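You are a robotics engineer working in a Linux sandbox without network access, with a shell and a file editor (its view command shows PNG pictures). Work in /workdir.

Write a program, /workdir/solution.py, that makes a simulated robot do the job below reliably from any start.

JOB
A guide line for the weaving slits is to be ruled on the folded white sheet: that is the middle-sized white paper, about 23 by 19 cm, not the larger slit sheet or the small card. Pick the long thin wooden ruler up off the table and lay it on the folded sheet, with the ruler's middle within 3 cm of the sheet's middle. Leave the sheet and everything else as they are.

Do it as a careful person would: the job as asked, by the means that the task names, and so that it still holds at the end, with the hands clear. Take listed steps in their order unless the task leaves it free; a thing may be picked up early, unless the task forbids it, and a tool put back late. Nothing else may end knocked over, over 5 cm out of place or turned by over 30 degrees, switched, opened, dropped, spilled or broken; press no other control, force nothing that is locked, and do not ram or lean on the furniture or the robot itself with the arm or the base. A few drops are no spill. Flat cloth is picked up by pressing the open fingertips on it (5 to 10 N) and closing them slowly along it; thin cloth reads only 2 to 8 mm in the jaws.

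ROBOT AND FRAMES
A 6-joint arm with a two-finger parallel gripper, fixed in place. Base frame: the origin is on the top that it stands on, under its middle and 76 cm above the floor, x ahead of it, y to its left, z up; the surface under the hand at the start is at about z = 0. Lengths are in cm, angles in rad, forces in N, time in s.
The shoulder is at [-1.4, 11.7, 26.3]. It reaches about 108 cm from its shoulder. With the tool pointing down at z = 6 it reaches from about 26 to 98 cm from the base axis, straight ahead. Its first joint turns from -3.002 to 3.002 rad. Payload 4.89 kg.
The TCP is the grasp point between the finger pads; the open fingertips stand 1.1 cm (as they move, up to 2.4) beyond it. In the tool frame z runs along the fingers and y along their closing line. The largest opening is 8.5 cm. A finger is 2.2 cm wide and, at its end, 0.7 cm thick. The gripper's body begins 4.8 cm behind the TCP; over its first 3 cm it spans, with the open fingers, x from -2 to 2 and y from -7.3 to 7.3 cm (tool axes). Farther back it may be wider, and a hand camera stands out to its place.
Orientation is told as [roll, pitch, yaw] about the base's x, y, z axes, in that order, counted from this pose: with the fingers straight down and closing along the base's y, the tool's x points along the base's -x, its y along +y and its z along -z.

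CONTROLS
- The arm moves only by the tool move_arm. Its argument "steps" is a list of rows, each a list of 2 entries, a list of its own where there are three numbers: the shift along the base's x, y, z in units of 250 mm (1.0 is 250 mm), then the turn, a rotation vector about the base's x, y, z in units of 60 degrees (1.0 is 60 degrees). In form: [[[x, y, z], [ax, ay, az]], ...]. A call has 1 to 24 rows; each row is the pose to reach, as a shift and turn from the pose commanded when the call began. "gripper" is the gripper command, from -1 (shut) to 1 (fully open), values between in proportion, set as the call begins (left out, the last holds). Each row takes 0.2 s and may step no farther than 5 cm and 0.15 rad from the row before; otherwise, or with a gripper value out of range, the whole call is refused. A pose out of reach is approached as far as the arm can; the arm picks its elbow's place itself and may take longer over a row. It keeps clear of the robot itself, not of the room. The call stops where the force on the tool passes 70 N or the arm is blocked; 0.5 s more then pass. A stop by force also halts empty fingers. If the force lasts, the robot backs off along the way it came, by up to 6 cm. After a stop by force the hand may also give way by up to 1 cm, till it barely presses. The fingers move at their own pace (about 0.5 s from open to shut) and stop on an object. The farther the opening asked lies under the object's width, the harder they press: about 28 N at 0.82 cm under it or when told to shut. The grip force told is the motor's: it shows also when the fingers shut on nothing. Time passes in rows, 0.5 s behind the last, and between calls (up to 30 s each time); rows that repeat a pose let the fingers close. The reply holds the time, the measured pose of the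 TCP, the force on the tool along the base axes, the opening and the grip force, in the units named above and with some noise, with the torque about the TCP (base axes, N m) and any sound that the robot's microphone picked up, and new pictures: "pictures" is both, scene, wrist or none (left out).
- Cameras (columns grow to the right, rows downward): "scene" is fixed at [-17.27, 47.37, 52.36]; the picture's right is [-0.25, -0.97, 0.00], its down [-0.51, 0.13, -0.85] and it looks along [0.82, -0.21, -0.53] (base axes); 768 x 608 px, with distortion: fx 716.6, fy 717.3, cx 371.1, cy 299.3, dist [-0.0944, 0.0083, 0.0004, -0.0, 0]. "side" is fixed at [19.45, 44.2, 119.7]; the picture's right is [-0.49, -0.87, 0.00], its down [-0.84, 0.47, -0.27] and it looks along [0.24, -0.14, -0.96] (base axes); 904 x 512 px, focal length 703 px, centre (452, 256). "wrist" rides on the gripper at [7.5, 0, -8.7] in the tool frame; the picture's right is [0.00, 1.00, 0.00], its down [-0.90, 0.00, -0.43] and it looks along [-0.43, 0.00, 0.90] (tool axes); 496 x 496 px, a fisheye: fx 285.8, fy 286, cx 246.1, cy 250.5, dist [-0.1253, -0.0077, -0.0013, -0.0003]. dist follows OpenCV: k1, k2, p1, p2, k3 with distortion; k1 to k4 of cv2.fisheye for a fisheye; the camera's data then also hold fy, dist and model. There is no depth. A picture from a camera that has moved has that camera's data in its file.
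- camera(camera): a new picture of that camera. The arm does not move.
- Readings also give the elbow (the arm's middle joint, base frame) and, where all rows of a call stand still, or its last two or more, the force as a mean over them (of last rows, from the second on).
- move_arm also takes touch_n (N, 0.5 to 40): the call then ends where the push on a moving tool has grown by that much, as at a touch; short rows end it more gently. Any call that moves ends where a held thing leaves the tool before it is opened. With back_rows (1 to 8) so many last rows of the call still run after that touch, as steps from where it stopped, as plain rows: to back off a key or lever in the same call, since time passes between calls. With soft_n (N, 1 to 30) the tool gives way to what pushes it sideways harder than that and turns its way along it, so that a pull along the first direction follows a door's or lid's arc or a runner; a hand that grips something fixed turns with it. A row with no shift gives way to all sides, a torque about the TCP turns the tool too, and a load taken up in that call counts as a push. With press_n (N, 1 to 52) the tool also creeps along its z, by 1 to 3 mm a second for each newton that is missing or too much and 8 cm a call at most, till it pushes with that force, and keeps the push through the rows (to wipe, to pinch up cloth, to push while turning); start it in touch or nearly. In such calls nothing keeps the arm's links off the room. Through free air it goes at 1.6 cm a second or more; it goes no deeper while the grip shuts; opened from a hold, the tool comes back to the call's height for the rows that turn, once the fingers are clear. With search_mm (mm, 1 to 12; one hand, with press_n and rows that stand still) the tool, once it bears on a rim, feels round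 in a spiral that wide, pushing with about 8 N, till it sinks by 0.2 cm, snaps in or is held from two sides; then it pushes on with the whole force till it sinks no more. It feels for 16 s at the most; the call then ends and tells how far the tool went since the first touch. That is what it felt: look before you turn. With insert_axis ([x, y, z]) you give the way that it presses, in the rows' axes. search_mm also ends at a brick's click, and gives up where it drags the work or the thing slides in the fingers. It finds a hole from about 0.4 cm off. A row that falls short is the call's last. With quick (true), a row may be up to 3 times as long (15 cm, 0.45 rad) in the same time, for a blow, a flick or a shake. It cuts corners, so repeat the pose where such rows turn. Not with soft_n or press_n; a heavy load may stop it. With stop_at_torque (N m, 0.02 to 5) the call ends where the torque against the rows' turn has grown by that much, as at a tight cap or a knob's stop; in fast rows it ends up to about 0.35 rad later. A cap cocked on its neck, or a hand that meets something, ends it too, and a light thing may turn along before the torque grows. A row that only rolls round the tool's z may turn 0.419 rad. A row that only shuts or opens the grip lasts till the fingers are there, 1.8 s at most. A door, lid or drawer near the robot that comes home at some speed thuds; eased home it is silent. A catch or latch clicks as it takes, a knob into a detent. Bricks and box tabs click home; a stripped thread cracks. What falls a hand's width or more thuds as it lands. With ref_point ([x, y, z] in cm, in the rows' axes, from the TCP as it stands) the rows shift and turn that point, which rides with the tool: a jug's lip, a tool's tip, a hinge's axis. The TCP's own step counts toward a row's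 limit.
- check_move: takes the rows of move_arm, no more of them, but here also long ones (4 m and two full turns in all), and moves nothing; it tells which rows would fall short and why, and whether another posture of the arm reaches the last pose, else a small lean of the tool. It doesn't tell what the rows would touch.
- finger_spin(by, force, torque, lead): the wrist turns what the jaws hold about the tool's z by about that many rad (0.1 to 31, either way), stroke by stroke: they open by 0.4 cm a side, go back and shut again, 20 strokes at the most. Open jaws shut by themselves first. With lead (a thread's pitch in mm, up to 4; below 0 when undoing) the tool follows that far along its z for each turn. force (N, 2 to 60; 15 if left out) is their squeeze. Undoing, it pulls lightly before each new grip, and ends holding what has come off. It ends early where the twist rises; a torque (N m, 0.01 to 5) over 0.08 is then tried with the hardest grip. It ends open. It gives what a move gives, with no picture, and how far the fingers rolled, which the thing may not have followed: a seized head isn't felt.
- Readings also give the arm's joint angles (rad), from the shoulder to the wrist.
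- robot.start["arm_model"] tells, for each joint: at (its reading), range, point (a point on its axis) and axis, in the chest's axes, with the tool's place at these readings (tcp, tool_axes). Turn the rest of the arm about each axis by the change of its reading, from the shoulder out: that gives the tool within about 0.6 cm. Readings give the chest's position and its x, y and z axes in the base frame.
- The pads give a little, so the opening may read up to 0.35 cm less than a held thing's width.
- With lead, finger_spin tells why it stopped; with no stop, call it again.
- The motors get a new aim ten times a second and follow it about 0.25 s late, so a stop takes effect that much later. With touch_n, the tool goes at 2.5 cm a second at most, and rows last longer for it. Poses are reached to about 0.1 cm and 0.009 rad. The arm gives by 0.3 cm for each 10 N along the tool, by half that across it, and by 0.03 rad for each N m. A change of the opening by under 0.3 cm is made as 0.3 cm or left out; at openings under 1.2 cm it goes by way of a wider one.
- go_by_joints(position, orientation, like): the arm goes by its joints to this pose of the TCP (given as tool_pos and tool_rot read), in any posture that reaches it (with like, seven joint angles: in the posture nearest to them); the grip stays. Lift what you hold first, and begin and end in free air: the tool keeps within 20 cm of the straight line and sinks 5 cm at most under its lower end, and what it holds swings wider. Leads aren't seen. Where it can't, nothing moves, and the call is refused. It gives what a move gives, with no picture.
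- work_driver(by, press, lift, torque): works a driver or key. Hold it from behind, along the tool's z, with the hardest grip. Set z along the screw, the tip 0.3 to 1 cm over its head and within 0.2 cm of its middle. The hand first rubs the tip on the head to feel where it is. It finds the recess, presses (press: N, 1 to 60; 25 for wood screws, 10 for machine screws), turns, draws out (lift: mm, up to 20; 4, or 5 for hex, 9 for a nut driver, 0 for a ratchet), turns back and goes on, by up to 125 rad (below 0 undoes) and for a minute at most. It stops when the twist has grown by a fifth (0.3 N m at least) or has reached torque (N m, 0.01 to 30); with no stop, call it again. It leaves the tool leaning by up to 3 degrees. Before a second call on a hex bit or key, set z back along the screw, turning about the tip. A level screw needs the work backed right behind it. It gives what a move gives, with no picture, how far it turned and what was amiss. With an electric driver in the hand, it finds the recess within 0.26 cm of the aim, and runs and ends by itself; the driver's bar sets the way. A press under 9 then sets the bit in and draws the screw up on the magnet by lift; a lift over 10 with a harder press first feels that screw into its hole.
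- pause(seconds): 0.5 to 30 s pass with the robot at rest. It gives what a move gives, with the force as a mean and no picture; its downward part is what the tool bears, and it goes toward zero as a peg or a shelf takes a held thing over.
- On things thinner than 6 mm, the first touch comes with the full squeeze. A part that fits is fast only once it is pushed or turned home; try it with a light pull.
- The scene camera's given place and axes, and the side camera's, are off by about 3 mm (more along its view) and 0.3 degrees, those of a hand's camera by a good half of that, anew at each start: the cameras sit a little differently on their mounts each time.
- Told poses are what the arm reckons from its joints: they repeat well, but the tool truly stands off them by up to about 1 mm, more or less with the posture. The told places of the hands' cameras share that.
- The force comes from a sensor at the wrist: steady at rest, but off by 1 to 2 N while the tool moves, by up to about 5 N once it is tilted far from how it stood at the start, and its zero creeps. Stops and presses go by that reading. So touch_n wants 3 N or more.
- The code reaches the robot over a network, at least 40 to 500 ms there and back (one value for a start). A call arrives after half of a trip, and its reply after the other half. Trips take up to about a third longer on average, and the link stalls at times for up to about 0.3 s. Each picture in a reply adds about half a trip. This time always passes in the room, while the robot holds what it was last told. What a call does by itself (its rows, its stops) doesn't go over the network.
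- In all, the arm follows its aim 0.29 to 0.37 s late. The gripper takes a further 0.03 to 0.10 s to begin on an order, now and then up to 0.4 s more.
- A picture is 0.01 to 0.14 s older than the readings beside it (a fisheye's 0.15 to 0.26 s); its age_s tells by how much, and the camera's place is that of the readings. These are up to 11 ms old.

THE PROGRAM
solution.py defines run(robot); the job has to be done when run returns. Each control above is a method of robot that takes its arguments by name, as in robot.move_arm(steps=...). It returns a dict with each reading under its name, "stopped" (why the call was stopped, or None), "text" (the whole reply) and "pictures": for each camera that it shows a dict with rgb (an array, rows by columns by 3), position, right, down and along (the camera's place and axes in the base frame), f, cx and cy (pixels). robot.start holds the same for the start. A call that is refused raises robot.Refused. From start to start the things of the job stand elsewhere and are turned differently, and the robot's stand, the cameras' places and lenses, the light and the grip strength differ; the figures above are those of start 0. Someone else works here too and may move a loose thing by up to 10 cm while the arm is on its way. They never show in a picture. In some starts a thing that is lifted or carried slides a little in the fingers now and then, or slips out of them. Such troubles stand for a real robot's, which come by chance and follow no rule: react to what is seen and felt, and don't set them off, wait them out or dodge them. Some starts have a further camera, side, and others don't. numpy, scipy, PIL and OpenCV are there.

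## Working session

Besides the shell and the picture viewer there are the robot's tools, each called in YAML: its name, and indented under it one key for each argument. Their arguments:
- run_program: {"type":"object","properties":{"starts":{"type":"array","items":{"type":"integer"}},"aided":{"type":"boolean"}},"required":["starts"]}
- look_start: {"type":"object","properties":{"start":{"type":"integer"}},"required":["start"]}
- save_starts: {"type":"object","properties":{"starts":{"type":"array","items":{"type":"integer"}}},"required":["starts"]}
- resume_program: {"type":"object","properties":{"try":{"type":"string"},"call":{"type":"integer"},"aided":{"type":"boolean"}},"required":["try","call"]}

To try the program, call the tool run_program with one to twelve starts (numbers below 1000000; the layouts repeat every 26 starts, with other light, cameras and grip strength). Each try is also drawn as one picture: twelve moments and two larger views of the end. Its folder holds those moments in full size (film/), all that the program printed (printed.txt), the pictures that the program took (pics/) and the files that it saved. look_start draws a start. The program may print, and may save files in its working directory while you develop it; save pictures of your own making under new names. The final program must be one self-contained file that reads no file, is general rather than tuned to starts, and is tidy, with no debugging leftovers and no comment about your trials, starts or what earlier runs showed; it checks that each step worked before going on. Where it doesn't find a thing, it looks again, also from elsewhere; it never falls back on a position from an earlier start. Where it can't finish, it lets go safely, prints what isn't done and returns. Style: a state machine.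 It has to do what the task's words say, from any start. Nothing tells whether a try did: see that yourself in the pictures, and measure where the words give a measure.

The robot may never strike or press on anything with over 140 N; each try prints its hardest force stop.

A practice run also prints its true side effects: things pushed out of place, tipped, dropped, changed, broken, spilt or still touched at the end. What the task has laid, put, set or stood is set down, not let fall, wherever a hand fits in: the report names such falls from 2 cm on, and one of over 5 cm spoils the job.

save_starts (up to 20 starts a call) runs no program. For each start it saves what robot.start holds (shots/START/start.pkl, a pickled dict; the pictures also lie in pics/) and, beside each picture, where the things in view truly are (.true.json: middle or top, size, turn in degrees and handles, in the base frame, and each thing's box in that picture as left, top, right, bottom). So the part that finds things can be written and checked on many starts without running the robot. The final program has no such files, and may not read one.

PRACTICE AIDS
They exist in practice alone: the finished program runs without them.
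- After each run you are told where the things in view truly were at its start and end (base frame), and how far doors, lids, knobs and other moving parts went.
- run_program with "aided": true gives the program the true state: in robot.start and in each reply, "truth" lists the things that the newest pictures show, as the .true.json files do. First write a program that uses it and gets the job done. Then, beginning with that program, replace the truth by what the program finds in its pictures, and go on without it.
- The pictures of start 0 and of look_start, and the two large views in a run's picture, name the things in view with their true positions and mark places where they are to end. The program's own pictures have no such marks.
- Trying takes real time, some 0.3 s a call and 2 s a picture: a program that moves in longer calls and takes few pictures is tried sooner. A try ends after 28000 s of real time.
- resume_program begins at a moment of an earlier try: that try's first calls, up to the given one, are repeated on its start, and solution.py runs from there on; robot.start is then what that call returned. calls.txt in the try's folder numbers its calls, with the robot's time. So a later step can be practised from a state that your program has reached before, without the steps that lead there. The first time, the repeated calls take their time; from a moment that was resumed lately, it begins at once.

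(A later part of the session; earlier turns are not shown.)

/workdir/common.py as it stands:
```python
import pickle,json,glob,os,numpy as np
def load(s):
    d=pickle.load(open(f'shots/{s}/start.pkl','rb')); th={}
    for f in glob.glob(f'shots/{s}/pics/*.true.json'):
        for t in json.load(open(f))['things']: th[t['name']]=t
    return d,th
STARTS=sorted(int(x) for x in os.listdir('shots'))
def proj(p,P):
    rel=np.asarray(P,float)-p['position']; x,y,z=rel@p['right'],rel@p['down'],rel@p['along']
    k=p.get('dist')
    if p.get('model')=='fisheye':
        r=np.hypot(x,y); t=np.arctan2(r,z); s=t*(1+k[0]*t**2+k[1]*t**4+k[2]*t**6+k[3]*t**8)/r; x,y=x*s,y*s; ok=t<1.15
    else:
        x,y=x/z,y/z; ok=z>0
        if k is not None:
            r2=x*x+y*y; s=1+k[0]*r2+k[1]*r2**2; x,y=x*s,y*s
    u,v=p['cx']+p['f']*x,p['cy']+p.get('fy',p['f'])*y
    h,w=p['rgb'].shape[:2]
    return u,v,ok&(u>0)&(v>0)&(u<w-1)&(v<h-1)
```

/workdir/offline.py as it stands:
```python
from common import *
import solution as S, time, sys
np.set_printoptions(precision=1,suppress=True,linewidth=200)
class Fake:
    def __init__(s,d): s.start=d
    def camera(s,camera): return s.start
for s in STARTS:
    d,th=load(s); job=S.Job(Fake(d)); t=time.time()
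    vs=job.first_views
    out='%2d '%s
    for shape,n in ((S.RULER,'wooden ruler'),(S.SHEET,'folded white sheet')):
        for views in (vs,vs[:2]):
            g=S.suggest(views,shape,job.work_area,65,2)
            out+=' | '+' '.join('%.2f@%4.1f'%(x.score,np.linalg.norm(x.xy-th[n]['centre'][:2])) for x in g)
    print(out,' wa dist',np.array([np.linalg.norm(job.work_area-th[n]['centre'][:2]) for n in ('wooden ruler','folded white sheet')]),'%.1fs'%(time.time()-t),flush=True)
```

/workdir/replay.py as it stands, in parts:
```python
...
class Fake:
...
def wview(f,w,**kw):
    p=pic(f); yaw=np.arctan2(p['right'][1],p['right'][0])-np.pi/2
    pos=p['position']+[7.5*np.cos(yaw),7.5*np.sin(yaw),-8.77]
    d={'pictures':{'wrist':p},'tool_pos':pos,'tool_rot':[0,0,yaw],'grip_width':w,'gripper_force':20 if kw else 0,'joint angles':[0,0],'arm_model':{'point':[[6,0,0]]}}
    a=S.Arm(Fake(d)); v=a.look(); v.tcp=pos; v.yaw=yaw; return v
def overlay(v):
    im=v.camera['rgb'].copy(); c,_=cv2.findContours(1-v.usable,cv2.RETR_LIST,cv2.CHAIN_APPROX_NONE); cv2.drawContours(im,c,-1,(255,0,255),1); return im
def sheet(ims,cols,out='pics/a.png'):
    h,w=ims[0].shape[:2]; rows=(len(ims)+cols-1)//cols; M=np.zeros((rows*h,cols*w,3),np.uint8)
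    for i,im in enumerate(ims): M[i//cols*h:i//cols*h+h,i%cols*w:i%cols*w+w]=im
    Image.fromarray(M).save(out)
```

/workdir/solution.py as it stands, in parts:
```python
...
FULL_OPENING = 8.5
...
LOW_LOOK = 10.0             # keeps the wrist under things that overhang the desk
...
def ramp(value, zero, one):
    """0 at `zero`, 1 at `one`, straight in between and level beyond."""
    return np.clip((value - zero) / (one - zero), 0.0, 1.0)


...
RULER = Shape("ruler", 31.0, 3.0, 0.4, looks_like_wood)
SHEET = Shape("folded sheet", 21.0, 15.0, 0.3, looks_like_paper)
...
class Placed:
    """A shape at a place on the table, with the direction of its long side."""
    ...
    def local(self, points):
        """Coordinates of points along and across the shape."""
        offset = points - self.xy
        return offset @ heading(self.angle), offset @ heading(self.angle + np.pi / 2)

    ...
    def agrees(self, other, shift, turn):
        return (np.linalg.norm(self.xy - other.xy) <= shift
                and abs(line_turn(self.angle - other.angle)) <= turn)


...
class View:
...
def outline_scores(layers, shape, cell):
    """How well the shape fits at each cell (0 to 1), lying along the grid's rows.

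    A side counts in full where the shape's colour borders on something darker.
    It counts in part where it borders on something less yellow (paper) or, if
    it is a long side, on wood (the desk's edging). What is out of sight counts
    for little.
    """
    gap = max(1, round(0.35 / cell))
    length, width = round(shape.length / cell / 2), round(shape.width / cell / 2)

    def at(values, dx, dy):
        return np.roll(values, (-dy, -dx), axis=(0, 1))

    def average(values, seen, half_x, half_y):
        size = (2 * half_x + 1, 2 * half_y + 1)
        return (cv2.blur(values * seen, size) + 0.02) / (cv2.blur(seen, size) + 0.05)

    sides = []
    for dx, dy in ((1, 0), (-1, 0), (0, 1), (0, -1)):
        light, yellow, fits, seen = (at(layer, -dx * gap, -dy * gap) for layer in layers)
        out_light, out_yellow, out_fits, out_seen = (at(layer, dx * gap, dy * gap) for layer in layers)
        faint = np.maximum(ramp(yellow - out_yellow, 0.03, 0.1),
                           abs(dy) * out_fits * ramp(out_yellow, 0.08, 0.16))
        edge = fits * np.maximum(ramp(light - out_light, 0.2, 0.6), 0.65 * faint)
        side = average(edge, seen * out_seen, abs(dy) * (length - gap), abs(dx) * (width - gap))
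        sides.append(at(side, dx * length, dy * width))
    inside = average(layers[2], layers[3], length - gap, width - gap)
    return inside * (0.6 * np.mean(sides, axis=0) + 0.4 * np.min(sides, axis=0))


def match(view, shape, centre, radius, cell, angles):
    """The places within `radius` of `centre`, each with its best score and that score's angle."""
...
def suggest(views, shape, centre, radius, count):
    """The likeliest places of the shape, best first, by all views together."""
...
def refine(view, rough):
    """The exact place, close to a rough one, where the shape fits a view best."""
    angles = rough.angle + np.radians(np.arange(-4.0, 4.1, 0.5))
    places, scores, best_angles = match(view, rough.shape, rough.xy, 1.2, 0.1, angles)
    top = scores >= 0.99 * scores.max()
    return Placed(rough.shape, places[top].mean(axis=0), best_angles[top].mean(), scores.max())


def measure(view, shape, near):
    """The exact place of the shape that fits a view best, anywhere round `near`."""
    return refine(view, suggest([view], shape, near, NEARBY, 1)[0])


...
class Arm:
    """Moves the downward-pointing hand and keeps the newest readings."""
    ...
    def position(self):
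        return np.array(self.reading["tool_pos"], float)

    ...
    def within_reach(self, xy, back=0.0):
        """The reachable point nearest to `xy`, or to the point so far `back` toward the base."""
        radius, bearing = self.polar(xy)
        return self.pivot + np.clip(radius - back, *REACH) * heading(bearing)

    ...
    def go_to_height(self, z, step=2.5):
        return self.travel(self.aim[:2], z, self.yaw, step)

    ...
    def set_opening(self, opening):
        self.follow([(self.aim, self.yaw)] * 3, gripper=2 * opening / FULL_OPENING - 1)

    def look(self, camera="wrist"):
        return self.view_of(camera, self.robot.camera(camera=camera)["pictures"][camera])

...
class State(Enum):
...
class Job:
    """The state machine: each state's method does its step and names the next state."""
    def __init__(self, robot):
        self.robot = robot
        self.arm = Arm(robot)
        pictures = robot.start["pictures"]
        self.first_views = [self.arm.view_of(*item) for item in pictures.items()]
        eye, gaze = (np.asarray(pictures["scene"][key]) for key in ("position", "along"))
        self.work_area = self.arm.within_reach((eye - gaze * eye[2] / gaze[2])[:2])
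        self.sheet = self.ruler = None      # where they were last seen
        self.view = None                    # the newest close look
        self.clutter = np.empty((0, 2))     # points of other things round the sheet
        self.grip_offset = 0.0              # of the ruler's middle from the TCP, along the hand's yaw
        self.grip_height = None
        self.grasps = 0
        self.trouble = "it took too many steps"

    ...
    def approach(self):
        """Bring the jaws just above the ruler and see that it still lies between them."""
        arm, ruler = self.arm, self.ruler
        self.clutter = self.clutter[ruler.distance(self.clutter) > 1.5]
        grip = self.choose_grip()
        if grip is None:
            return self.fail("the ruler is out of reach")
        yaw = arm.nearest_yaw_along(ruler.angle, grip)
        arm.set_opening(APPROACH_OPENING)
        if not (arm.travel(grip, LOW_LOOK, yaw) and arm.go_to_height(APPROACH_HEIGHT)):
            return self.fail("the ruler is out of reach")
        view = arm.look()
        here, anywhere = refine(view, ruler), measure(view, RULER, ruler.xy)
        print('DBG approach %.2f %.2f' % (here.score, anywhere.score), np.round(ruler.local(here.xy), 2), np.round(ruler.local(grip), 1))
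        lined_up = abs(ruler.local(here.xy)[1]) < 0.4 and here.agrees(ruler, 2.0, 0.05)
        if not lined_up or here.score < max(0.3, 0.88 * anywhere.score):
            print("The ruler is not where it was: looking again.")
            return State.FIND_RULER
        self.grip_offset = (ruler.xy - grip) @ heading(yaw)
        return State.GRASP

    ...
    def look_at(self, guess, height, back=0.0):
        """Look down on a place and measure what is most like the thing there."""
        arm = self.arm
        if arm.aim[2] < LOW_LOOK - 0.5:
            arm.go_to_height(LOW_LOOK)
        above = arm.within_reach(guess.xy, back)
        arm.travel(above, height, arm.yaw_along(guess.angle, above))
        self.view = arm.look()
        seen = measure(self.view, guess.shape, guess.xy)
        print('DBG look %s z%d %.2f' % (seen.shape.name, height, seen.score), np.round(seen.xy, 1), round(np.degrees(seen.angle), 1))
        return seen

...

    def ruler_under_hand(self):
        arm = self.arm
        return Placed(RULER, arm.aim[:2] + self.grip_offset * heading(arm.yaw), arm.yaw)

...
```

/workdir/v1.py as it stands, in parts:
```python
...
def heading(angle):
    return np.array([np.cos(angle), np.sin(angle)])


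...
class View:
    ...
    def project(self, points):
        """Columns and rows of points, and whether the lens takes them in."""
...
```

View /workdir/pics/a.png

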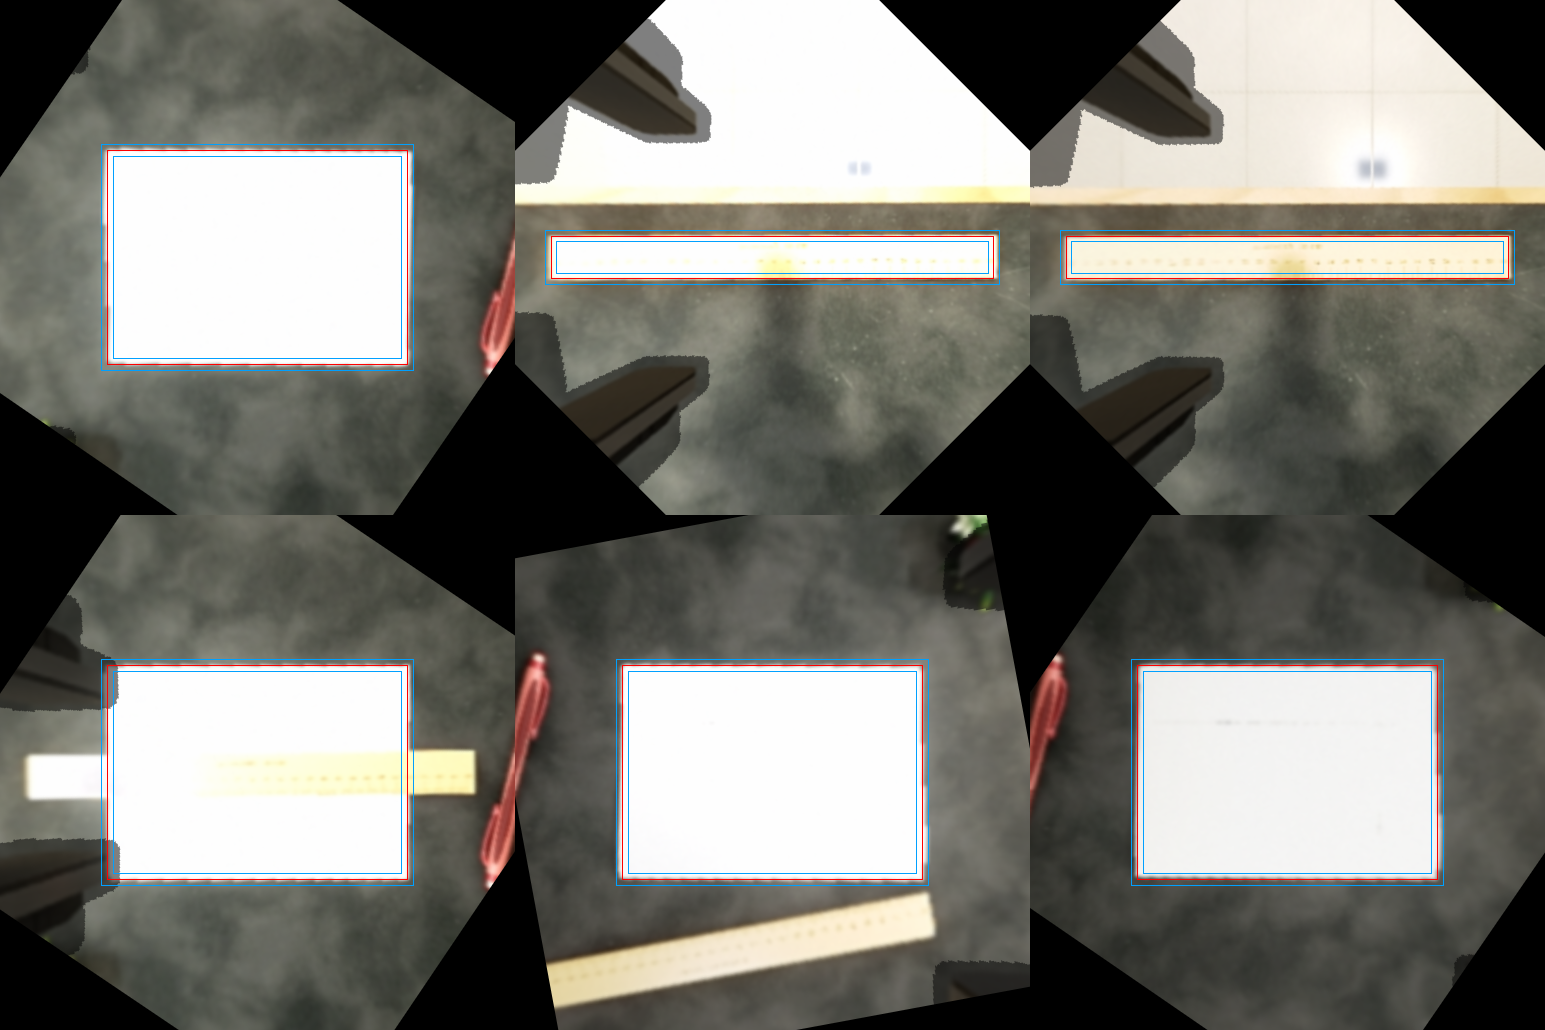

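```bash
cd /workdir && cp solution.py v2.py && python3 - <<'EOF'
s=open('solution.py').read()
s=s.replace("    gap = max(1, round(0.35 / cell))\n","    gap = int(np.ceil(0.29 / cell))\n")
s=s.replace("""    return Placed(rough.shape, places[top].mean(axis=0), best_angles[top].mean(), scores.max())
""","""    xy, angle = places[top].mean(axis=0), best_angles[top].mean()
    # Glare spreads bright edges outward, so the fit is judged on a coarser grid.
    return Placed(rough.shape, xy, angle, match(view, rough.shape, xy, 0.4, 0.25, [angle])[1].max())
""")
open('solution.py','w').write(s)
EOF
cat > o5.py <<'EOF'
from replay import *
import v2, re
np.set_printoptions(precision=1,suppress=True)
L=[('009_start11',2,8.5,'S',(29.8,-67.2)),('009_start11',5,8.5,'R',(46.8,-37)),('009_start11',13,8.5,'R',(46.8,-37)),('009_start11',7,8.5,'R',(30.4,6.1)),
('009_start11',17,4.5,'R',(50.8,-43.2)),('009_start11',21,4.5,'R',(50.8,-43.2)),('009_start11',23,4.5,'R',(50.8,-43.2)),('009_start11',28,4.5,'R',(50.8,-43.2)),('009_start11',36,-3,'S',(29.8,-67.2)),
('009_start11',46,3.7,'S',(29.8,-67.2)),('009_start11',46,3.7,'R',(29.8,-67.2)),('009_start15',3,8.5,'S',(26.6,53.5)),('009_start15',5,8.5,'R',(14.8,47.1)),('009_start15',10,4.5,'R',(14.8,47.1)),('009_start15',18,-3,'S',(26.6,53.5)),('009_start15',28,3.7,'S',(26.6,53.5)),('009_start15',28,3.7,'R',(26.6,53.5)),('009_start4',2,8.5,'S',(56.5,18.9)),
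('009_start4',5,8.5,'R',(37.3,50.2)),('009_start4',7,8.5,'R',(37.3,50.2)),('009_start4',12,4.5,'R',(37.3,50.2)),('009_start4',52,3.7,'S',(56.5,18.9)),('009_start4',52,3.7,'R',(56.5,18.9))]
for r,n,w,sh,c in L:
    v=wview(f'runs/{r}/pics/{n:03d}_wrist.png',abs(w),**({'hide_ruler':True} if w<0 else {}))
    m=S.measure(v,S.SHEET if sh=='S' else S.RULER,np.array(c)); o=v2.measure(v,v2.SHEET if sh=='S' else v2.RULER,np.array(c))
    print(r,n,sh,'z%.0f'%v.tcp[2],m.xy,'old %.2f new %.2f'%(o.score,m.score))
EOF
python3 o5.py
cat > o6.py <<'EOF'
# false matches in close wrist looks: best match far from the true place
from replay import *
import v2, glob
np.set_printoptions(precision=1,suppress=True)
from common import load,STARTS
for s in STARTS:
    d,th=load(s); a=S.Arm(Fake(d)); v=a.look(); out='%2d'%s
    for sh,osh,n in ((S.RULER,v2.RULER,'wooden ruler'),(S.SHEET,v2.SHEET,'folded white sheet')):
        T=np.array(th[n]['centre'][:2])
        for g in S.suggest([v],sh,a.position[:2],35,3):
            m=S.refine(v,g); o=v2.refine(v,g); e=np.linalg.norm(m.xy-T)
            out+=' %s%.2f/%.2f'%('*' if e<2 else ' ',o.score,m.score)
        out+=' |'
    print(out,flush=True)
EOF
python3 o6.py
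```

```text
009_start11 2 S z22 [ 29.8 -67.2] old 0.62 new 0.86
009_start11 5 R z10 [ 46.8 -37. ] old 0.52 new 0.87
009_start11 13 R z10 [ 46.8 -36.9] old 0.81 new 0.94
009_start11 7 R z22 [21.9 -4. ] old 0.23 new 0.29
009_start11 17 R z4 [ 50.3 -42.3] old 0.61 new 0.62
009_start11 21 R z10 [ 50.8 -43.2] old 0.62 new 0.63
009_start11 23 R z10 [ 51.  -43.3] old 0.63 new 0.90
009_start11 28 R z4 [ 41.  -33.2] old 0.56 new 0.57
009_start11 36 S z7 [ 29.7 -67. ] old 0.58 new 0.60
009_start11 46 S z22 [ 29.8 -67.1] old 0.56 new 0.65
009_start11 46 R z22 [ 30.1 -67.5] old 0.52 new 0.64
009_start15 3 S z22 [26.6 53.5] old 0.70 new 0.90
009_start15 5 R z10 [14.8 47.1] old 0.84 new 0.93
009_start15 10 R z4 [14.8 43.3] old 0.53 new 0.54
009_start15 18 S z7 [26.5 53.2] old 0.58 new 0.60
009_start15 28 S z22 [26.7 53.4] old 0.58 new 0.66
009_start15 28 R z22 [26.7 53.9] old 0.56 new 0.65
009_start4 2 S z22 [56.5 18.9] old 0.84 new 0.94
009_start4 5 R z22 [37.3 50.1] old 0.75 new 0.77
009_start4 7 R z10 [37.3 50.3] old 0.75 new 0.77
009_start4 12 R z4 [37.3 50.5] old 0.55 new 0.55
009_start4 52 S z22 [56.5 18.8] old 0.63 new 0.66
009_start4 52 R z22 [57.2 19.4] old 0.69 new 0.71
 0 *0.90/0.94  0.37/0.37  0.31/0.39 | *0.70/0.83  0.21/0.22  0.19/0.21 |
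 1  0.42/0.46  0.31/0.39  0.34/0.35 | *0.38/0.51  0.14/0.20  0.12/0.18 |
 2 *0.92/0.94  0.43/0.48  0.34/0.40 | *0.79/0.92  0.20/0.23  0.18/0.19 |
 3 *0.73/0.93  0.41/0.45  0.33/0.34 | *0.57/0.80  0.42/0.43  0.39/0.43 |
 4 *0.76/0.77  0.37/0.44  0.31/0.35 | *0.73/0.86  0.16/0.17  0.14/0.16 |
 5 *0.60/0.61  0.22/0.26  0.31/0.34 |  0.15/0.17  0.15/0.18  0.15/0.17 |
 6 *0.64/0.74  0.40/0.48  0.43/0.45 | *0.45/0.67  0.40/0.43  0.27/0.32 |
 7  0.40/0.45  0.37/0.43  0.30/0.38 | *0.63/0.80  0.29/0.30  0.12/0.13 |
 8  0.36/0.40  0.35/0.35  0.27/0.33 | *0.46/0.64  0.41/0.43  0.42/0.43 |
 9  0.28/0.33  0.26/0.31  0.25/0.32 | *0.58/0.84  0.43/0.43  0.42/0.43 |
10  0.50/0.53  0.50/0.53  0.47/0.51 |  0.20/0.24  0.16/0.21  0.16/0.20 |
11 *0.78/0.94  0.33/0.38  0.29/0.35 | *0.53/0.77  0.43/0.44  0.25/0.27 |
13  0.41/0.44  0.33/0.34  0.29/0.30 | *0.48/0.65  0.43/0.43  0.43/0.43 |
14 *0.85/0.94  0.37/0.37  0.34/0.34 | *0.58/0.80  0.41/0.43  0.19/0.22 |
15 *0.78/0.94  0.35/0.36  0.30/0.33 | *0.61/0.83  0.42/0.43  0.42/0.43 |
16  0.35/0.38  0.35/0.35  0.33/0.35 |  0.42/0.43  0.33/0.35  0.17/0.17 |
17  0.21/0.32  0.22/0.28  0.24/0.30 |  0.16/0.18  0.14/0.16  0.12/0.15 |
18 *0.68/0.93  0.41/0.42  0.39/0.41 | *0.53/0.79  0.38/0.43  0.27/0.32 |
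19  0.29/0.32  0.27/0.31  0.23/0.31 | *0.77/0.93  0.39/0.43  0.38/0.42 |
20 *0.70/0.89  0.33/0.39  0.37/0.41 | *0.38/0.63  0.37/0.43  0.26/0.32 |
21  0.35/0.35  0.31/0.36  0.32/0.33 | *0.46/0.73  0.40/0.43  0.34/0.39 |
22 *0.89/0.94  0.34/0.35  0.26/0.29 | *0.58/0.85  0.40/0.44  0.23/0.25 |
23 *0.64/0.79  0.40/0.44  0.32/0.37 | *0.67/0.86  0.41/0.43  0.41/0.43 |
24 *0.63/0.63  0.54/0.60  0.40/0.55 |  0.29/0.31  0.26/0.29  0.26/0.29 |
25  0.49/0.51  0.39/0.39  0.39/0.39 |  0.42/0.43  0.40/0.41  0.18/0.22 |
```

```bash
cd /workdir && cat > o7.py <<'EOF'
from replay import *
np.set_printoptions(precision=1,suppress=True)
from common import load,STARTS
ims=[]
for s in (24,10,25):
    d,th=load(s); a=S.Arm(Fake(d)); v=a.look(); im=overlay(v)
    print(s,th['wooden ruler']['centre'],a.position)
    for g,col in zip(S.suggest([v],S.RULER,a.position[:2],35,3),((255,0,0),(0,255,0),(0,128,255))):
        m=S.refine(v,g); print('  ',m.xy,np.degrees(m.angle),m.score)
        t=np.linspace(-1,1,20); P=[(15.5*x,1.5) for x in t]+[(-15.5*x,-1.5) for x in t]
        P=np.array([[*(m.xy+p*S.heading(m.angle)+q*S.heading(m.angle+np.pi/2)),0.4] for p,q in P])
        u,w,_=v.project(P); cv2.polylines(im,[np.c_[u,w].astype(np.int32)],True,col,1)
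    ims.append(im)
sheet(ims,3)
EOF
python3 o7.py
```

```text
24 [-0.4, 49.3, 0.2] [-20.9  45.9  23.4]
   [-0.6 49. ] 90.0 0.6321771740913391
   [-31.2  77. ] 1.0 0.5990915298461914
   [-37.4  26. ] 162.5 0.5525693297386169
10 [7.7, 40.2, 0.2] [-20.9  42.9  18.5]
   [ 7.8 34.6] 90.23563218390805 0.5251924991607666
   [ 7.8 46.5] 90.08749999999999 0.525193989276886
   [-26.1  15.3] 13.454545454545455 0.5058618187904358
25 [10.5, 60.5, 0.2] [44.5 23.9 20. ]
   [63.4 40.6] 3.5625000000000004 0.506108283996582
   [78.  31.7] 93.1818181818182 0.3943767845630646
   [78.5 15.9] 90.875 0.39430490136146545
```

View /workdir/pics/a.png

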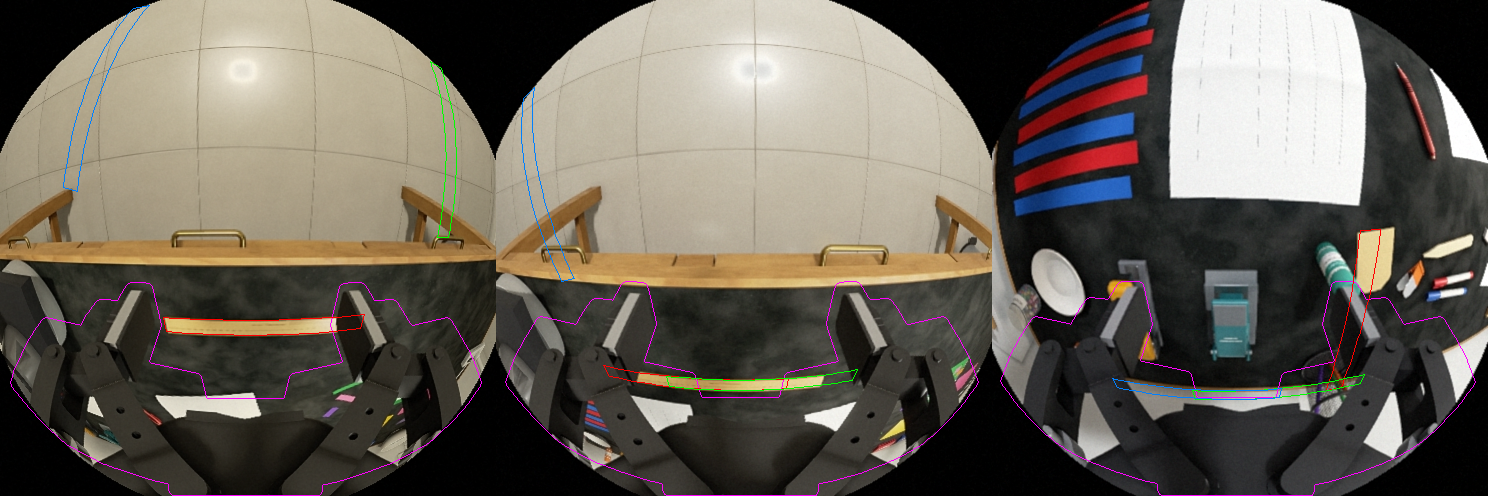

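```bash
cd /workdir && python3 - <<'EOF'
s=open('solution.py').read()
a=s.index("    sides = []\n    for dx, dy in ((1, 0)")
b=s.index("    inside = average(layers[2]")
s=s[:a]+'''    def side(dx, dy, may_be_flush=False):
        light, yellow, fits, seen = (at(layer, -dx * gap, -dy * gap) for layer in layers)
        out_light, out_yellow, out_fits, out_seen = (at(layer, dx * gap, dy * gap) for layer in layers)
        faint = ramp(yellow - out_yellow, 0.03, 0.1)
        if may_be_flush:
            faint = np.maximum(faint, out_fits * ramp(out_yellow, 0.08, 0.16))
        edge = fits * np.maximum(ramp(light - out_light, 0.2, 0.6), 0.65 * faint)
        mean = average(edge, seen * out_seen, abs(dy) * (length - gap), abs(dx) * (width - gap))
        return at(mean, dx * length, dy * width)

    left, right = side(0, 1), side(0, -1)
    sides = [side(1, 0), side(-1, 0), np.maximum(left, right),
             np.where(left > right, side(0, -1, True), side(0, 1, True))]
'''+s[b:]
s=s.replace('''    It counts in part where it borders on something less yellow (paper) or, if
    it is a long side, on wood (the desk's edging). What is out of sight counts
    for little.
''','''    It counts in part where it borders on something less yellow (paper). One of
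    the long sides may instead lie flush against wood (the desk's edging). What
    is out of sight counts for little.
''')
s=s.replace('''            arm.go_to_height(LOW_LOOK)
        above = arm.within_reach(guess.xy, back)
''','''            arm.go_to_height(LOW_LOOK)
        if arm.reading["grip_width"] < FULL_OPENING - 0.5:
            arm.set_opening(FULL_OPENING)
        above = arm.within_reach(guess.xy, back)
''')
open('solution.py','w').write(s)
EOF
python3 o5.py > o5.txt & python3 o6.py > o6.txt & python3 offline.py > off.txt; wait; cat o5.txt o6.txt off.txt
```

```text
009_start11 2 S z22 [ 29.8 -67.2] old 0.62 new 0.86
009_start11 5 R z10 [ 46.8 -37. ] old 0.52 new 0.87
009_start11 13 R z10 [ 46.8 -36.9] old 0.81 new 0.94
009_start11 7 R z22 [21.8 -4.4] old 0.23 new 0.26
009_start11 17 R z4 [ 50.3 -42.3] old 0.61 new 0.62
009_start11 21 R z10 [ 50.8 -43.2] old 0.62 new 0.63
009_start11 23 R z10 [ 51.  -43.3] old 0.63 new 0.90
009_start11 28 R z4 [ 41.  -33.2] old 0.56 new 0.57
009_start11 36 S z7 [ 29.7 -67. ] old 0.58 new 0.60
009_start11 46 S z22 [ 29.8 -67.1] old 0.56 new 0.65
009_start11 46 R z22 [ 30.1 -67.5] old 0.52 new 0.64
009_start15 3 S z22 [26.6 53.5] old 0.70 new 0.90
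009_start15 5 R z10 [14.8 47.1] old 0.84 new 0.93
009_start15 10 R z4 [14.8 43.3] old 0.53 new 0.54
009_start15 18 S z7 [26.5 53.2] old 0.58 new 0.60
009_start15 28 S z22 [26.7 53.4] old 0.58 new 0.66
009_start15 28 R z22 [26.7 53.9] old 0.56 new 0.65
009_start4 2 S z22 [56.5 18.9] old 0.84 new 0.94
009_start4 5 R z22 [37.3 50.1] old 0.75 new 0.77
009_start4 7 R z10 [37.3 50.3] old 0.75 new 0.77
009_start4 12 R z4 [37.3 50.4] old 0.55 new 0.55
009_start4 52 S z22 [56.5 18.8] old 0.63 new 0.66
009_start4 52 R z22 [57.2 19.4] old 0.69 new 0.71
 0 *0.90/0.94  0.34/0.36  0.34/0.34 | *0.70/0.83  0.21/0.22  0.18/0.18 |
 1  0.42/0.35  0.34/0.35  0.29/0.31 | *0.38/0.51  0.13/0.18  0.13/0.17 |
 2 *0.92/0.94  0.28/0.34  0.39/0.33 | *0.79/0.92  0.19/0.21  0.20/0.19 |
 3 *0.73/0.93  0.41/0.43  0.33/0.34 | *0.57/0.80  0.42/0.43  0.39/0.43 |
 4 *0.76/0.77  0.37/0.44  0.31/0.35 | *0.73/0.86  0.16/0.17  0.14/0.16 |
 5 *0.60/0.61  0.22/0.29  0.26/0.26 |  0.15/0.17  0.13/0.17  0.15/0.16 |
 6 *0.64/0.74  0.40/0.48  0.43/0.44 | *0.45/0.67  0.40/0.43  0.27/0.32 |
 7  0.40/0.45  0.30/0.38  0.24/0.35 | *0.63/0.80  0.29/0.30  0.12/0.13 |
 8  0.35/0.35  0.30/0.34  0.27/0.32 | *0.46/0.64  0.41/0.43  0.42/0.43 |
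 9  0.28/0.33  0.26/0.31  0.25/0.32 | *0.58/0.84  0.43/0.43  0.42/0.43 |
10  0.50/0.53  0.50/0.53  0.35/0.35 |  0.16/0.20  0.16/0.20  0.20/0.17 |
11 *0.78/0.94  0.33/0.35  0.29/0.35 | *0.53/0.77  0.43/0.44  0.25/0.27 |
13  0.41/0.42  0.33/0.34  0.27/0.31 | *0.48/0.65  0.43/0.43  0.43/0.43 |
14 *0.85/0.94  0.37/0.37  0.34/0.34 | *0.58/0.80  0.41/0.43  0.19/0.20 |
15 *0.78/0.94  0.35/0.36  0.30/0.33 | *0.61/0.83  0.42/0.43  0.42/0.43 |
16  0.35/0.36  0.35/0.35  0.33/0.35 |  0.42/0.43  0.33/0.35  0.16/0.16 |
17  0.24/0.28  0.29/0.33  0.21/0.32 |  0.16/0.18  0.14/0.16  0.12/0.15 |
18 *0.68/0.93  0.41/0.42  0.39/0.41 | *0.53/0.79  0.38/0.43  0.27/0.32 |
19  0.29/0.32  0.27/0.31  0.31/0.31 | *0.77/0.93  0.39/0.43  0.38/0.42 |
20 *0.70/0.89  0.33/0.39  0.33/0.35 | *0.38/0.63  0.37/0.43  0.26/0.32 |
21  0.35/0.35  0.31/0.35  0.32/0.33 | *0.46/0.73  0.40/0.43  0.34/0.39 |
22 *0.89/0.94  0.34/0.35  0.26/0.29 | *0.58/0.85  0.40/0.44  0.23/0.23 |
23 *0.64/0.79  0.40/0.44  0.32/0.37 | *0.67/0.86  0.41/0.43  0.41/0.43 |
24 *0.63/0.63  0.34/0.39  0.40/0.27 |  0.28/0.24  0.26/0.23  0.21/0.23 |
25  0.50/0.50  0.39/0.39  0.39/0.39 |  0.42/0.43  0.40/0.41  0.18/0.22 |
 0  | 0.92@ 0.1 0.50@71.5 | 0.92@ 0.1 0.46@26.3 | 0.74@ 0.5 0.39@36.5 | 0.74@ 0.5 0.39@36.5  wa dist [29.   0.3] 7.4s
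 1  | 0.94@ 0.1 0.56@42.7 | 0.94@ 0.1 0.56@42.7 | 0.85@ 0.4 0.51@36.2 | 0.70@ 0.3 0.51@36.2  wa dist [29.1 13.8] 9.7s
 2  | 0.90@ 0.5 0.43@36.6 | 0.87@ 0.3 0.39@56.0 | 0.72@ 0.4 0.55@36.7 | 0.72@ 0.4 0.55@36.7  wa dist [ 5.7 37.2] 5.4s
 3  | 0.93@ 0.3 0.52@16.6 | 0.93@ 0.3 0.52@16.6 | 0.85@ 0.4 0.39@35.9 | 0.71@ 0.6 0.39@35.9  wa dist [32.4 10.3] 4.7s
 4  | 0.74@ 0.5 0.46@36.6 | 0.74@ 0.5 0.46@36.6 | 0.85@ 0.2 0.44@38.0 | 0.85@ 0.2 0.42@35.4  wa dist [18.8 30.3] 4.6s
 5  | 0.94@ 0.2 0.49@31.8 | 0.94@ 0.7 0.49@31.8 | 0.92@ 0.3 0.50@35.8 | 0.80@ 0.5 0.50@32.6  wa dist [11.7 27.8] 4.4s
 6  | 0.94@ 0.2 0.54@58.4 | 0.94@ 0.2 0.48@52.7 | 0.80@ 0.4 0.44@36.1 | 0.80@ 0.4 0.44@36.1  wa dist [12.9 18.1] 4.6s
 7  | 0.94@ 0.1 0.49@72.0 | 0.94@ 0.1 0.49@72.0 | 0.69@ 0.4 0.43@38.2 | 0.69@ 0.4 0.43@38.2  wa dist [25.6 24. ] 4.4s
 8  | 0.94@ 0.3 0.53@47.7 | 0.94@ 0.3 0.49@52.0 | 0.81@ 0.2 0.43@35.8 | 0.73@ 0.6 0.43@37.5  wa dist [26.7  3.7] 4.5s
 9  | 0.94@ 0.2 0.52@55.4 | 0.94@ 0.3 0.52@55.4 | 0.86@ 0.4 0.44@36.1 | 0.78@ 0.5 0.43@37.3  wa dist [25.4  8.1] 4.7s
10  | 0.94@ 0.1 0.52@55.4 | 0.94@ 0.8 0.52@69.5 | 0.86@ 0.4 0.43@36.4 | 0.78@ 0.8 0.35@36.9  wa dist [10.9 23.3] 4.7s
11  | 0.87@ 0.7 0.45@26.2 | 0.83@ 0.3 0.45@26.2 | 0.83@ 0.4 0.43@37.7 | 0.67@ 0.6 0.41@36.2  wa dist [23.8 26.3] 4.9s
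13  | 0.94@ 0.3 0.50@77.6 | 0.94@ 0.3 0.50@77.6 | 0.87@ 0.2 0.43@36.3 | 0.83@ 0.7 0.43@38.2  wa dist [16.4 25.1] 4.6s
14  | 0.84@ 0.7 0.48@71.3 | 0.84@ 0.7 0.48@71.3 | 0.84@ 0.6 0.39@38.2 | 0.84@ 0.6 0.39@38.2  wa dist [21.2 27.2] 4.6s
15  | 0.94@ 0.4 0.51@50.6 | 0.94@ 0.4 0.51@50.6 | 0.73@ 0.5 0.43@38.3 | 0.79@ 1.0 0.43@37.7  wa dist [20.4 32. ] 4.8s
16  | 0.94@ 0.4 0.42@58.1 | 0.94@ 0.4 0.42@58.1 | 0.84@ 0.4 0.43@38.0 | 0.82@ 0.6 0.43@38.0  wa dist [28.4 22.7] 4.7s
17  | 0.94@ 0.9 0.49@39.4 | 0.94@ 0.9 0.45@19.3 | 0.86@ 0.7 0.44@36.6 | 0.75@ 0.9 0.44@36.6  wa dist [34.8  6.9] 4.4s
18  | 0.94@ 0.3 0.55@54.9 | 0.94@ 0.7 0.55@54.9 | 0.84@ 0.3 0.44@36.5 | 0.77@ 0.7 0.44@36.5  wa dist [22.4 11.2] 4.1s
19  | 0.85@ 0.6 0.51@79.0 | 0.84@ 0.5 0.46@35.8 | 0.79@ 0.9 0.39@37.1 | 0.79@ 0.9 0.42@38.6  wa dist [36.5 13.2] 4.2s
20  | 0.94@ 1.0 0.45@53.0 | 0.94@ 1.0 0.45@53.0 | 0.83@ 0.8 0.39@36.4 | 0.83@ 0.8 0.39@36.4  wa dist [22.9 36.7] 4.2s
21  | 0.94@ 0.0 0.35@31.6 | 0.94@ 0.7 0.42@33.3 | 0.84@ 0.4 0.43@36.0 | 0.73@ 0.4 0.43@37.2  wa dist [24.8 22.3] 4.1s
22  | 0.94@ 0.1 0.54@41.4 | 0.94@ 0.1 0.54@41.4 | 0.72@ 1.0 0.43@36.2 | 0.71@ 0.3 0.43@36.2  wa dist [14.  37.6] 4.3s
23  | 0.94@ 0.2 0.48@67.7 | 0.94@ 0.2 0.48@67.7 | 0.84@ 0.6 0.44@38.1 | 0.77@ 0.6 0.44@38.1  wa dist [29.9  7.8] 4.4s
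24  | 0.94@ 0.0 0.51@71.1 | 0.94@ 0.5 0.45@27.4 | 0.87@ 0.6 0.43@38.5 | 0.87@ 1.0 0.41@38.7  wa dist [16.8 24.5] 4.4s
25  | 0.94@ 0.5 0.49@56.5 | 0.94@ 0.7 0.49@56.5 | 0.86@ 0.4 0.43@38.0 | 0.70@ 0.9 0.43@37.9  wa dist [18.9 21.7] 4.6s
```

```bash
cd /workdir && cp solution.py v3.py && cat >> solution.py <<'EOF'


_choose = Job.choose_goal
def _bad(self):
    goal = _choose(self)
    self._n = getattr(self, '_n', 0)
    plan = {1: (4.0, 0.0), 2: (7.0, 0.0), 3: (-6.0, 0.0), 4: (3.0, 0.5)}
    if self.grasps in plan:
        side, turn = plan[self.grasps]
        return Placed(RULER, goal.xy + side * heading(goal.angle + np.pi / 2), goal.angle + turn)
    return goal
Job.choose_goal = _bad
EOF
```

```text
(no output)
```

run_program:
  starts: [0]
  aided: true

```text
start 0: the program ran to its end; ended at 176 s after 107 calls; force stops 0; side effects: none; picture: runs/010_start0/film.png
truly, at the start (base frame, cm): wooden ruler middle [38.1, 40.5, 0.2], turned -135.0 degrees; folded white sheet middle [63.8, 26.5, 0.2], its own corners [[75.5, 30.7, 0.0], [63.9, 13.5, 0.0], [63.8, 13.5, 0.1], [75.3, 31.0, 0.1]], 52% lying open; middle table drawer middle [50.9, 41.0, -10.0], slid to 0.0 (shut 0.0, open 32.0); red mechanical pencil middle [54.2, 11.3, 0.4], turned 69.0 degrees; green paper offcut middle [78.5, 52.3, 0.1], its own corners [[79.2, 55.8, 0.1], [76.8, 49.2, 0.2], [77.9, 48.8, 0.2], [80.3, 55.4, 0.1]], 100% lying open; pink paper offcut middle [82.7, 49.5, 0.1], its own corners [[85.1, 51.1, 0.1], [79.8, 49.7, 0.1], [80.3, 47.8, 0.1], [85.6, 49.3, 0.1]], 100% lying open; purple paper offcut middle [85.3, 43.6, 0.1], its own corners [[83.6, 45.3, 0.1], [85.5, 41.2, 0.2], [87.1, 42.0, 0.2], [85.2, 46.0, 0.1]], 100% lying open; artificial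 rose posy middle [88.1, 30.7, 2.1], turned -135.0 degrees
truly, at the end (base frame, cm): wooden ruler middle [64.4, 26.6, 0.3], turned -123.0 degrees; folded white sheet middle [64.5, 26.1, 0.1], its own corners [[76.2, 30.3, 0.0], [64.6, 13.1, 0.0], [64.4, 13.0, 0.2], [76.0, 30.6, 0.2]], 52% lying open; red mechanical pencil middle [54.2, 11.3, 0.4], turned 69.0 degrees; pencil button middle [60.8, 8.5, 0.6], slid to -0.0 (shut 0.0, open 0.2); artificial rose posy middle [88.1, 30.7, 2.1], turned -135.0 degrees; eraser middle [84.5, 17.3, 0.6], turned -155.0 degrees; bone folder middle [75.8, 5.2, 0.3], turned -123.0 degrees; purple paper offcut middle [85.3, 43.6, 0.1], its own corners [[83.6, 45.3, 0.1], [85.5, 41.2, 0.2], [87.1, 42.0, 0.2], [85.2, 46.0, 0.1]], 100% lying open; red felt pen middle [83.1, 4.1, 0.6], turned -136.0 degrees; pen cap middle [79.6, 0.1, 0.6], turned -137.0 degrees; green paper offcut middle [78.5, 52.3, 0.1], its own corners [[79.2, 55.8, 0.1], [76.8, 49.2, 0.2], [77.9, 48.8, 0.2], [80.3, 55.4, 0.1]], 100% lying open; pink paper offcut middle [82.7, 49.5, 0.1], its own corners [[85.1, 51.1, 0.1], [79.8, 49.7, 0.1], [80.3, 47.8, 0.1], [85.6, 49.3, 0.1]], 100% lying open; orange clamp grip middle [73.6, -3.8, 0.9], turned to -0.0 degrees (shut 0.0, open 32.0); middle table drawer middle [50.9, 41.0, -10.0], slid to 0.0 (shut 0.0, open 32.0); orange paper clamp middle [73.5, -4.3, 0.6], turned 175.0 degrees; blue felt pen middle [84.7, 1.6, 0.6], turned -141.0 degrees
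truly, parts that move: middle table drawer slides from 0 (shut) to 320 (open) mm: 0 at the start, 0 to 0 on the way, 0 at the end; orange clamp grip turns from 0 (shut) to 32 (open) degrees: -0 at the start, -0 to -0 on the way, -0 at the end; pencil button slides from 0 (shut) to 2 (open) mm: -0 at the start, -0 to -0 on the way, -0 at the end; right table drawer slides from 0 (shut) to 320 (open) mm: 0 at the start, 0 to 0 on the way, 0 at the end
DBG guess folded sheet 0.74 [63.5 26.1]
DBG look folded sheet z22 0.94 [63.6 26.2] 55.8
DBG guess ruler 0.92 [38.  40.6]
DBG look ruler z10 0.94 [38.1 40.5] 45.0
DBG approach 0.55 0.55 [-0.64 -0.03] [0. 0.]
DBG touch [38.09 40.54  2.2 ] [0.6, 0.1, 1.2]
DBG grip [38.09 40.51  2.4 ] [0.4, -0.4, 0.6] 3.0 25.1
DBG carry 0.61 [63.5 26.2] [-3.1  2.6] 0
DBG down [60.52 28.7   2.52] [0.6, -0.1, 0.6] 3.0 stopped in row 10: the force on the tool changed b
DBG look folded sheet z22 0.76 [63.5 26.1] 56.0
DBG check 0.74 [60.6 28.6]
The ruler's middle is 3.8 cm from the sheet's: laying it anew.
DBG look ruler z10 0.64 [60.6 28.7] 55.5
DBG approach 0.43 0.48 [-0.74 -0.03] [0. 0.]
DBG touch [60.54 28.76  2.32] [0.1, -0.1, 0.9]
DBG grip [60.54 28.76  2.56] [0.3, 0.0, 0.5] 3.0 23.9
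DBG carry 0.54 [63.3 26.2] [-5.6  4.2] 0
DBG down [57.83 30.39  2.53] [-0.1, -0.2, 0.8] 3.0 stopped in row 12: the force on the tool changed b
DBG look folded sheet z22 0.65 [63.9 25.9] 56.0
DBG check 0.82 [57.9 30.3]
The ruler's middle is 7.5 cm from the sheet's: laying it anew.
DBG look ruler z10 0.75 [57.9 30.3] 55.5
DBG approach 0.50 0.50 [-0.65  0.03] [0. 0.]
DBG touch [57.88 30.27  2.31] [-0.2, 0.1, 0.7]
DBG grip [57.88 30.23  2.53] [0.0, 0.0, 0.6] 3.0 24.3
DBG carry 0.54 [63.8 26. ] [ 4.9 -3.5] -5
DBG down [68.83 22.45  2.57] [0.0, 0.4, 1.9] 3.0 stopped in row 11: the force on the tool changed b
DBG look folded sheet z22 0.68 [63.9 25.9] 55.5
DBG check 0.77 [68.8 22.3]
The ruler's middle is 6.1 cm from the sheet's: laying it anew.
DBG look ruler z10 0.69 [68.9 22.4] 50.5
DBG approach 0.48 0.47 [-0.58 -0.05] [0. 0.]
DBG touch [68.86 22.38  2.31] [0.0, 0.0, 1.0]
DBG grip [68.85 22.36  2.52] [-0.2, -0.1, 0.1] 3.0 25.3
DBG carry 0.84 [63.9 25.9] [-2.   2.4] 29
DBG down [61.89 28.27  2.51] [0.1, 0.2, 0.4] 3.0 stopped in row 11: the force on the tool changed b
DBG look folded sheet z22 0.76 [63.9 25.9] 56.5
DBG check 0.76 [61.9 28.3]
The ruler's middle is 3.1 cm from the sheet's: laying it anew.
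DBG look ruler z10 0.78 [61.9 28.3] 83.8
DBG approach 0.46 0.49 [-0.66 -0.01] [0. 0.]
DBG touch [61.98 28.26  2.35] [-0.1, 0.1, 0.9]
DBG grip [61.96 28.26  2.55] [-0.2, 0.0, 0.6] 3.0 25.5
DBG carry 0.61 [63.9 25.9] [0.4 0.7] 0
DBG down [64.35 26.6   2.56] [-0.2, 0.2, 1.0] 3.0 stopped in row 12: the force on the tool changed b
DBG look folded sheet z22 0.76 [64.2 25.7] 55.5
DBG check 0.70 [64.4 26.4]
Done: the ruler lies on the folded sheet, 0.7 cm from its middle.
```

```bash
cd /workdir && cp v3.py solution.py && tail -5 solution.py
```

```text
        return True


def run(robot):
    Job(robot).run()
```

View /workdir/runs/010_start0/film.png

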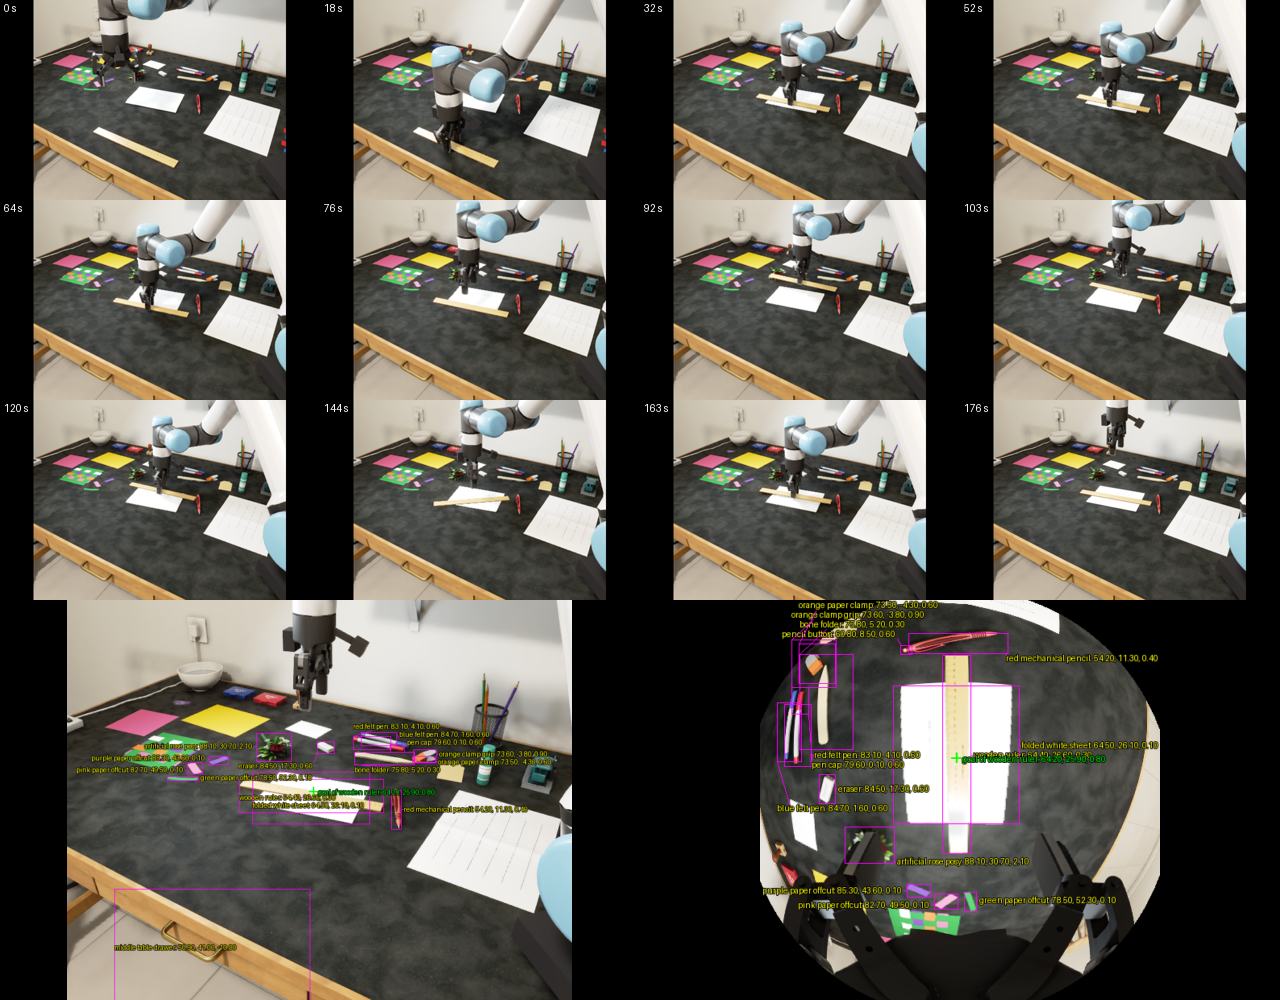

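```bash
cd /workdir && python3 - <<'EOF'
s=open('solution.py').read()
old=s[s.index("        view = arm.look()\n        here, anywhere"):s.index("        self.grip_offset = (ruler.xy - grip) @ heading(yaw)")]
new='''        # A place that was doubted and then seen again from higher up is beyond doubt.
        seen_twice = self.doubted is not None and self.doubted.agrees(ruler, 0.4, 0.03)
        if not (self.ruler_between_jaws() or seen_twice):
            print("The ruler may have been moved: looking again.")
            self.doubted = ruler
            return State.FIND_RULER
        self.doubted = None
'''
s=s.replace(old,new)
s=s.replace('''        self.view = None                    # the newest close look
''','''        self.doubted = None                 # a place of the ruler that the closest look denied
        self.view = None                    # the newest close look
''')
s=s.replace('''    def ruler_under_hand(self):
''','''    def ruler_between_jaws(self):
        """Whether the ruler, seen from just above, still lies where it was measured."""
        view, ruler = self.arm.look(), self.ruler
        here, anywhere = refine(view, ruler), measure(view, RULER, ruler.xy)
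        print('DBG approach %.2f %.2f' % (here.score, anywhere.score), np.round(ruler.local(here.xy), 2))
        lined_up = abs(ruler.local(here.xy)[1]) < 0.4 and here.agrees(ruler, 2.0, 0.05)
        return lined_up and here.score >= max(0.3, 0.88 * anywhere.score)

    def ruler_under_hand(self):
''')
open('solution.py','w').write(s)
EOF
cp solution.py v4.py
python3 - <<'EOF'
from common import *
print('no side camera:',[s for s in STARTS if 'side' not in load(s)[0]['pictures']])
EOF
cat >> solution.py <<'EOF'


_grasp = Job.grasp
def _moved(self):
    state = _grasp(self)
    if not hasattr(self, '_done'):
        self._done = True
        self.sheet = Placed(SHEET, self.sheet.xy + 8.0 * heading(self.sheet.angle + 1.0), self.sheet.angle)
    return state
Job.grasp = _moved
EOF
```

```text
no side camera: []
```

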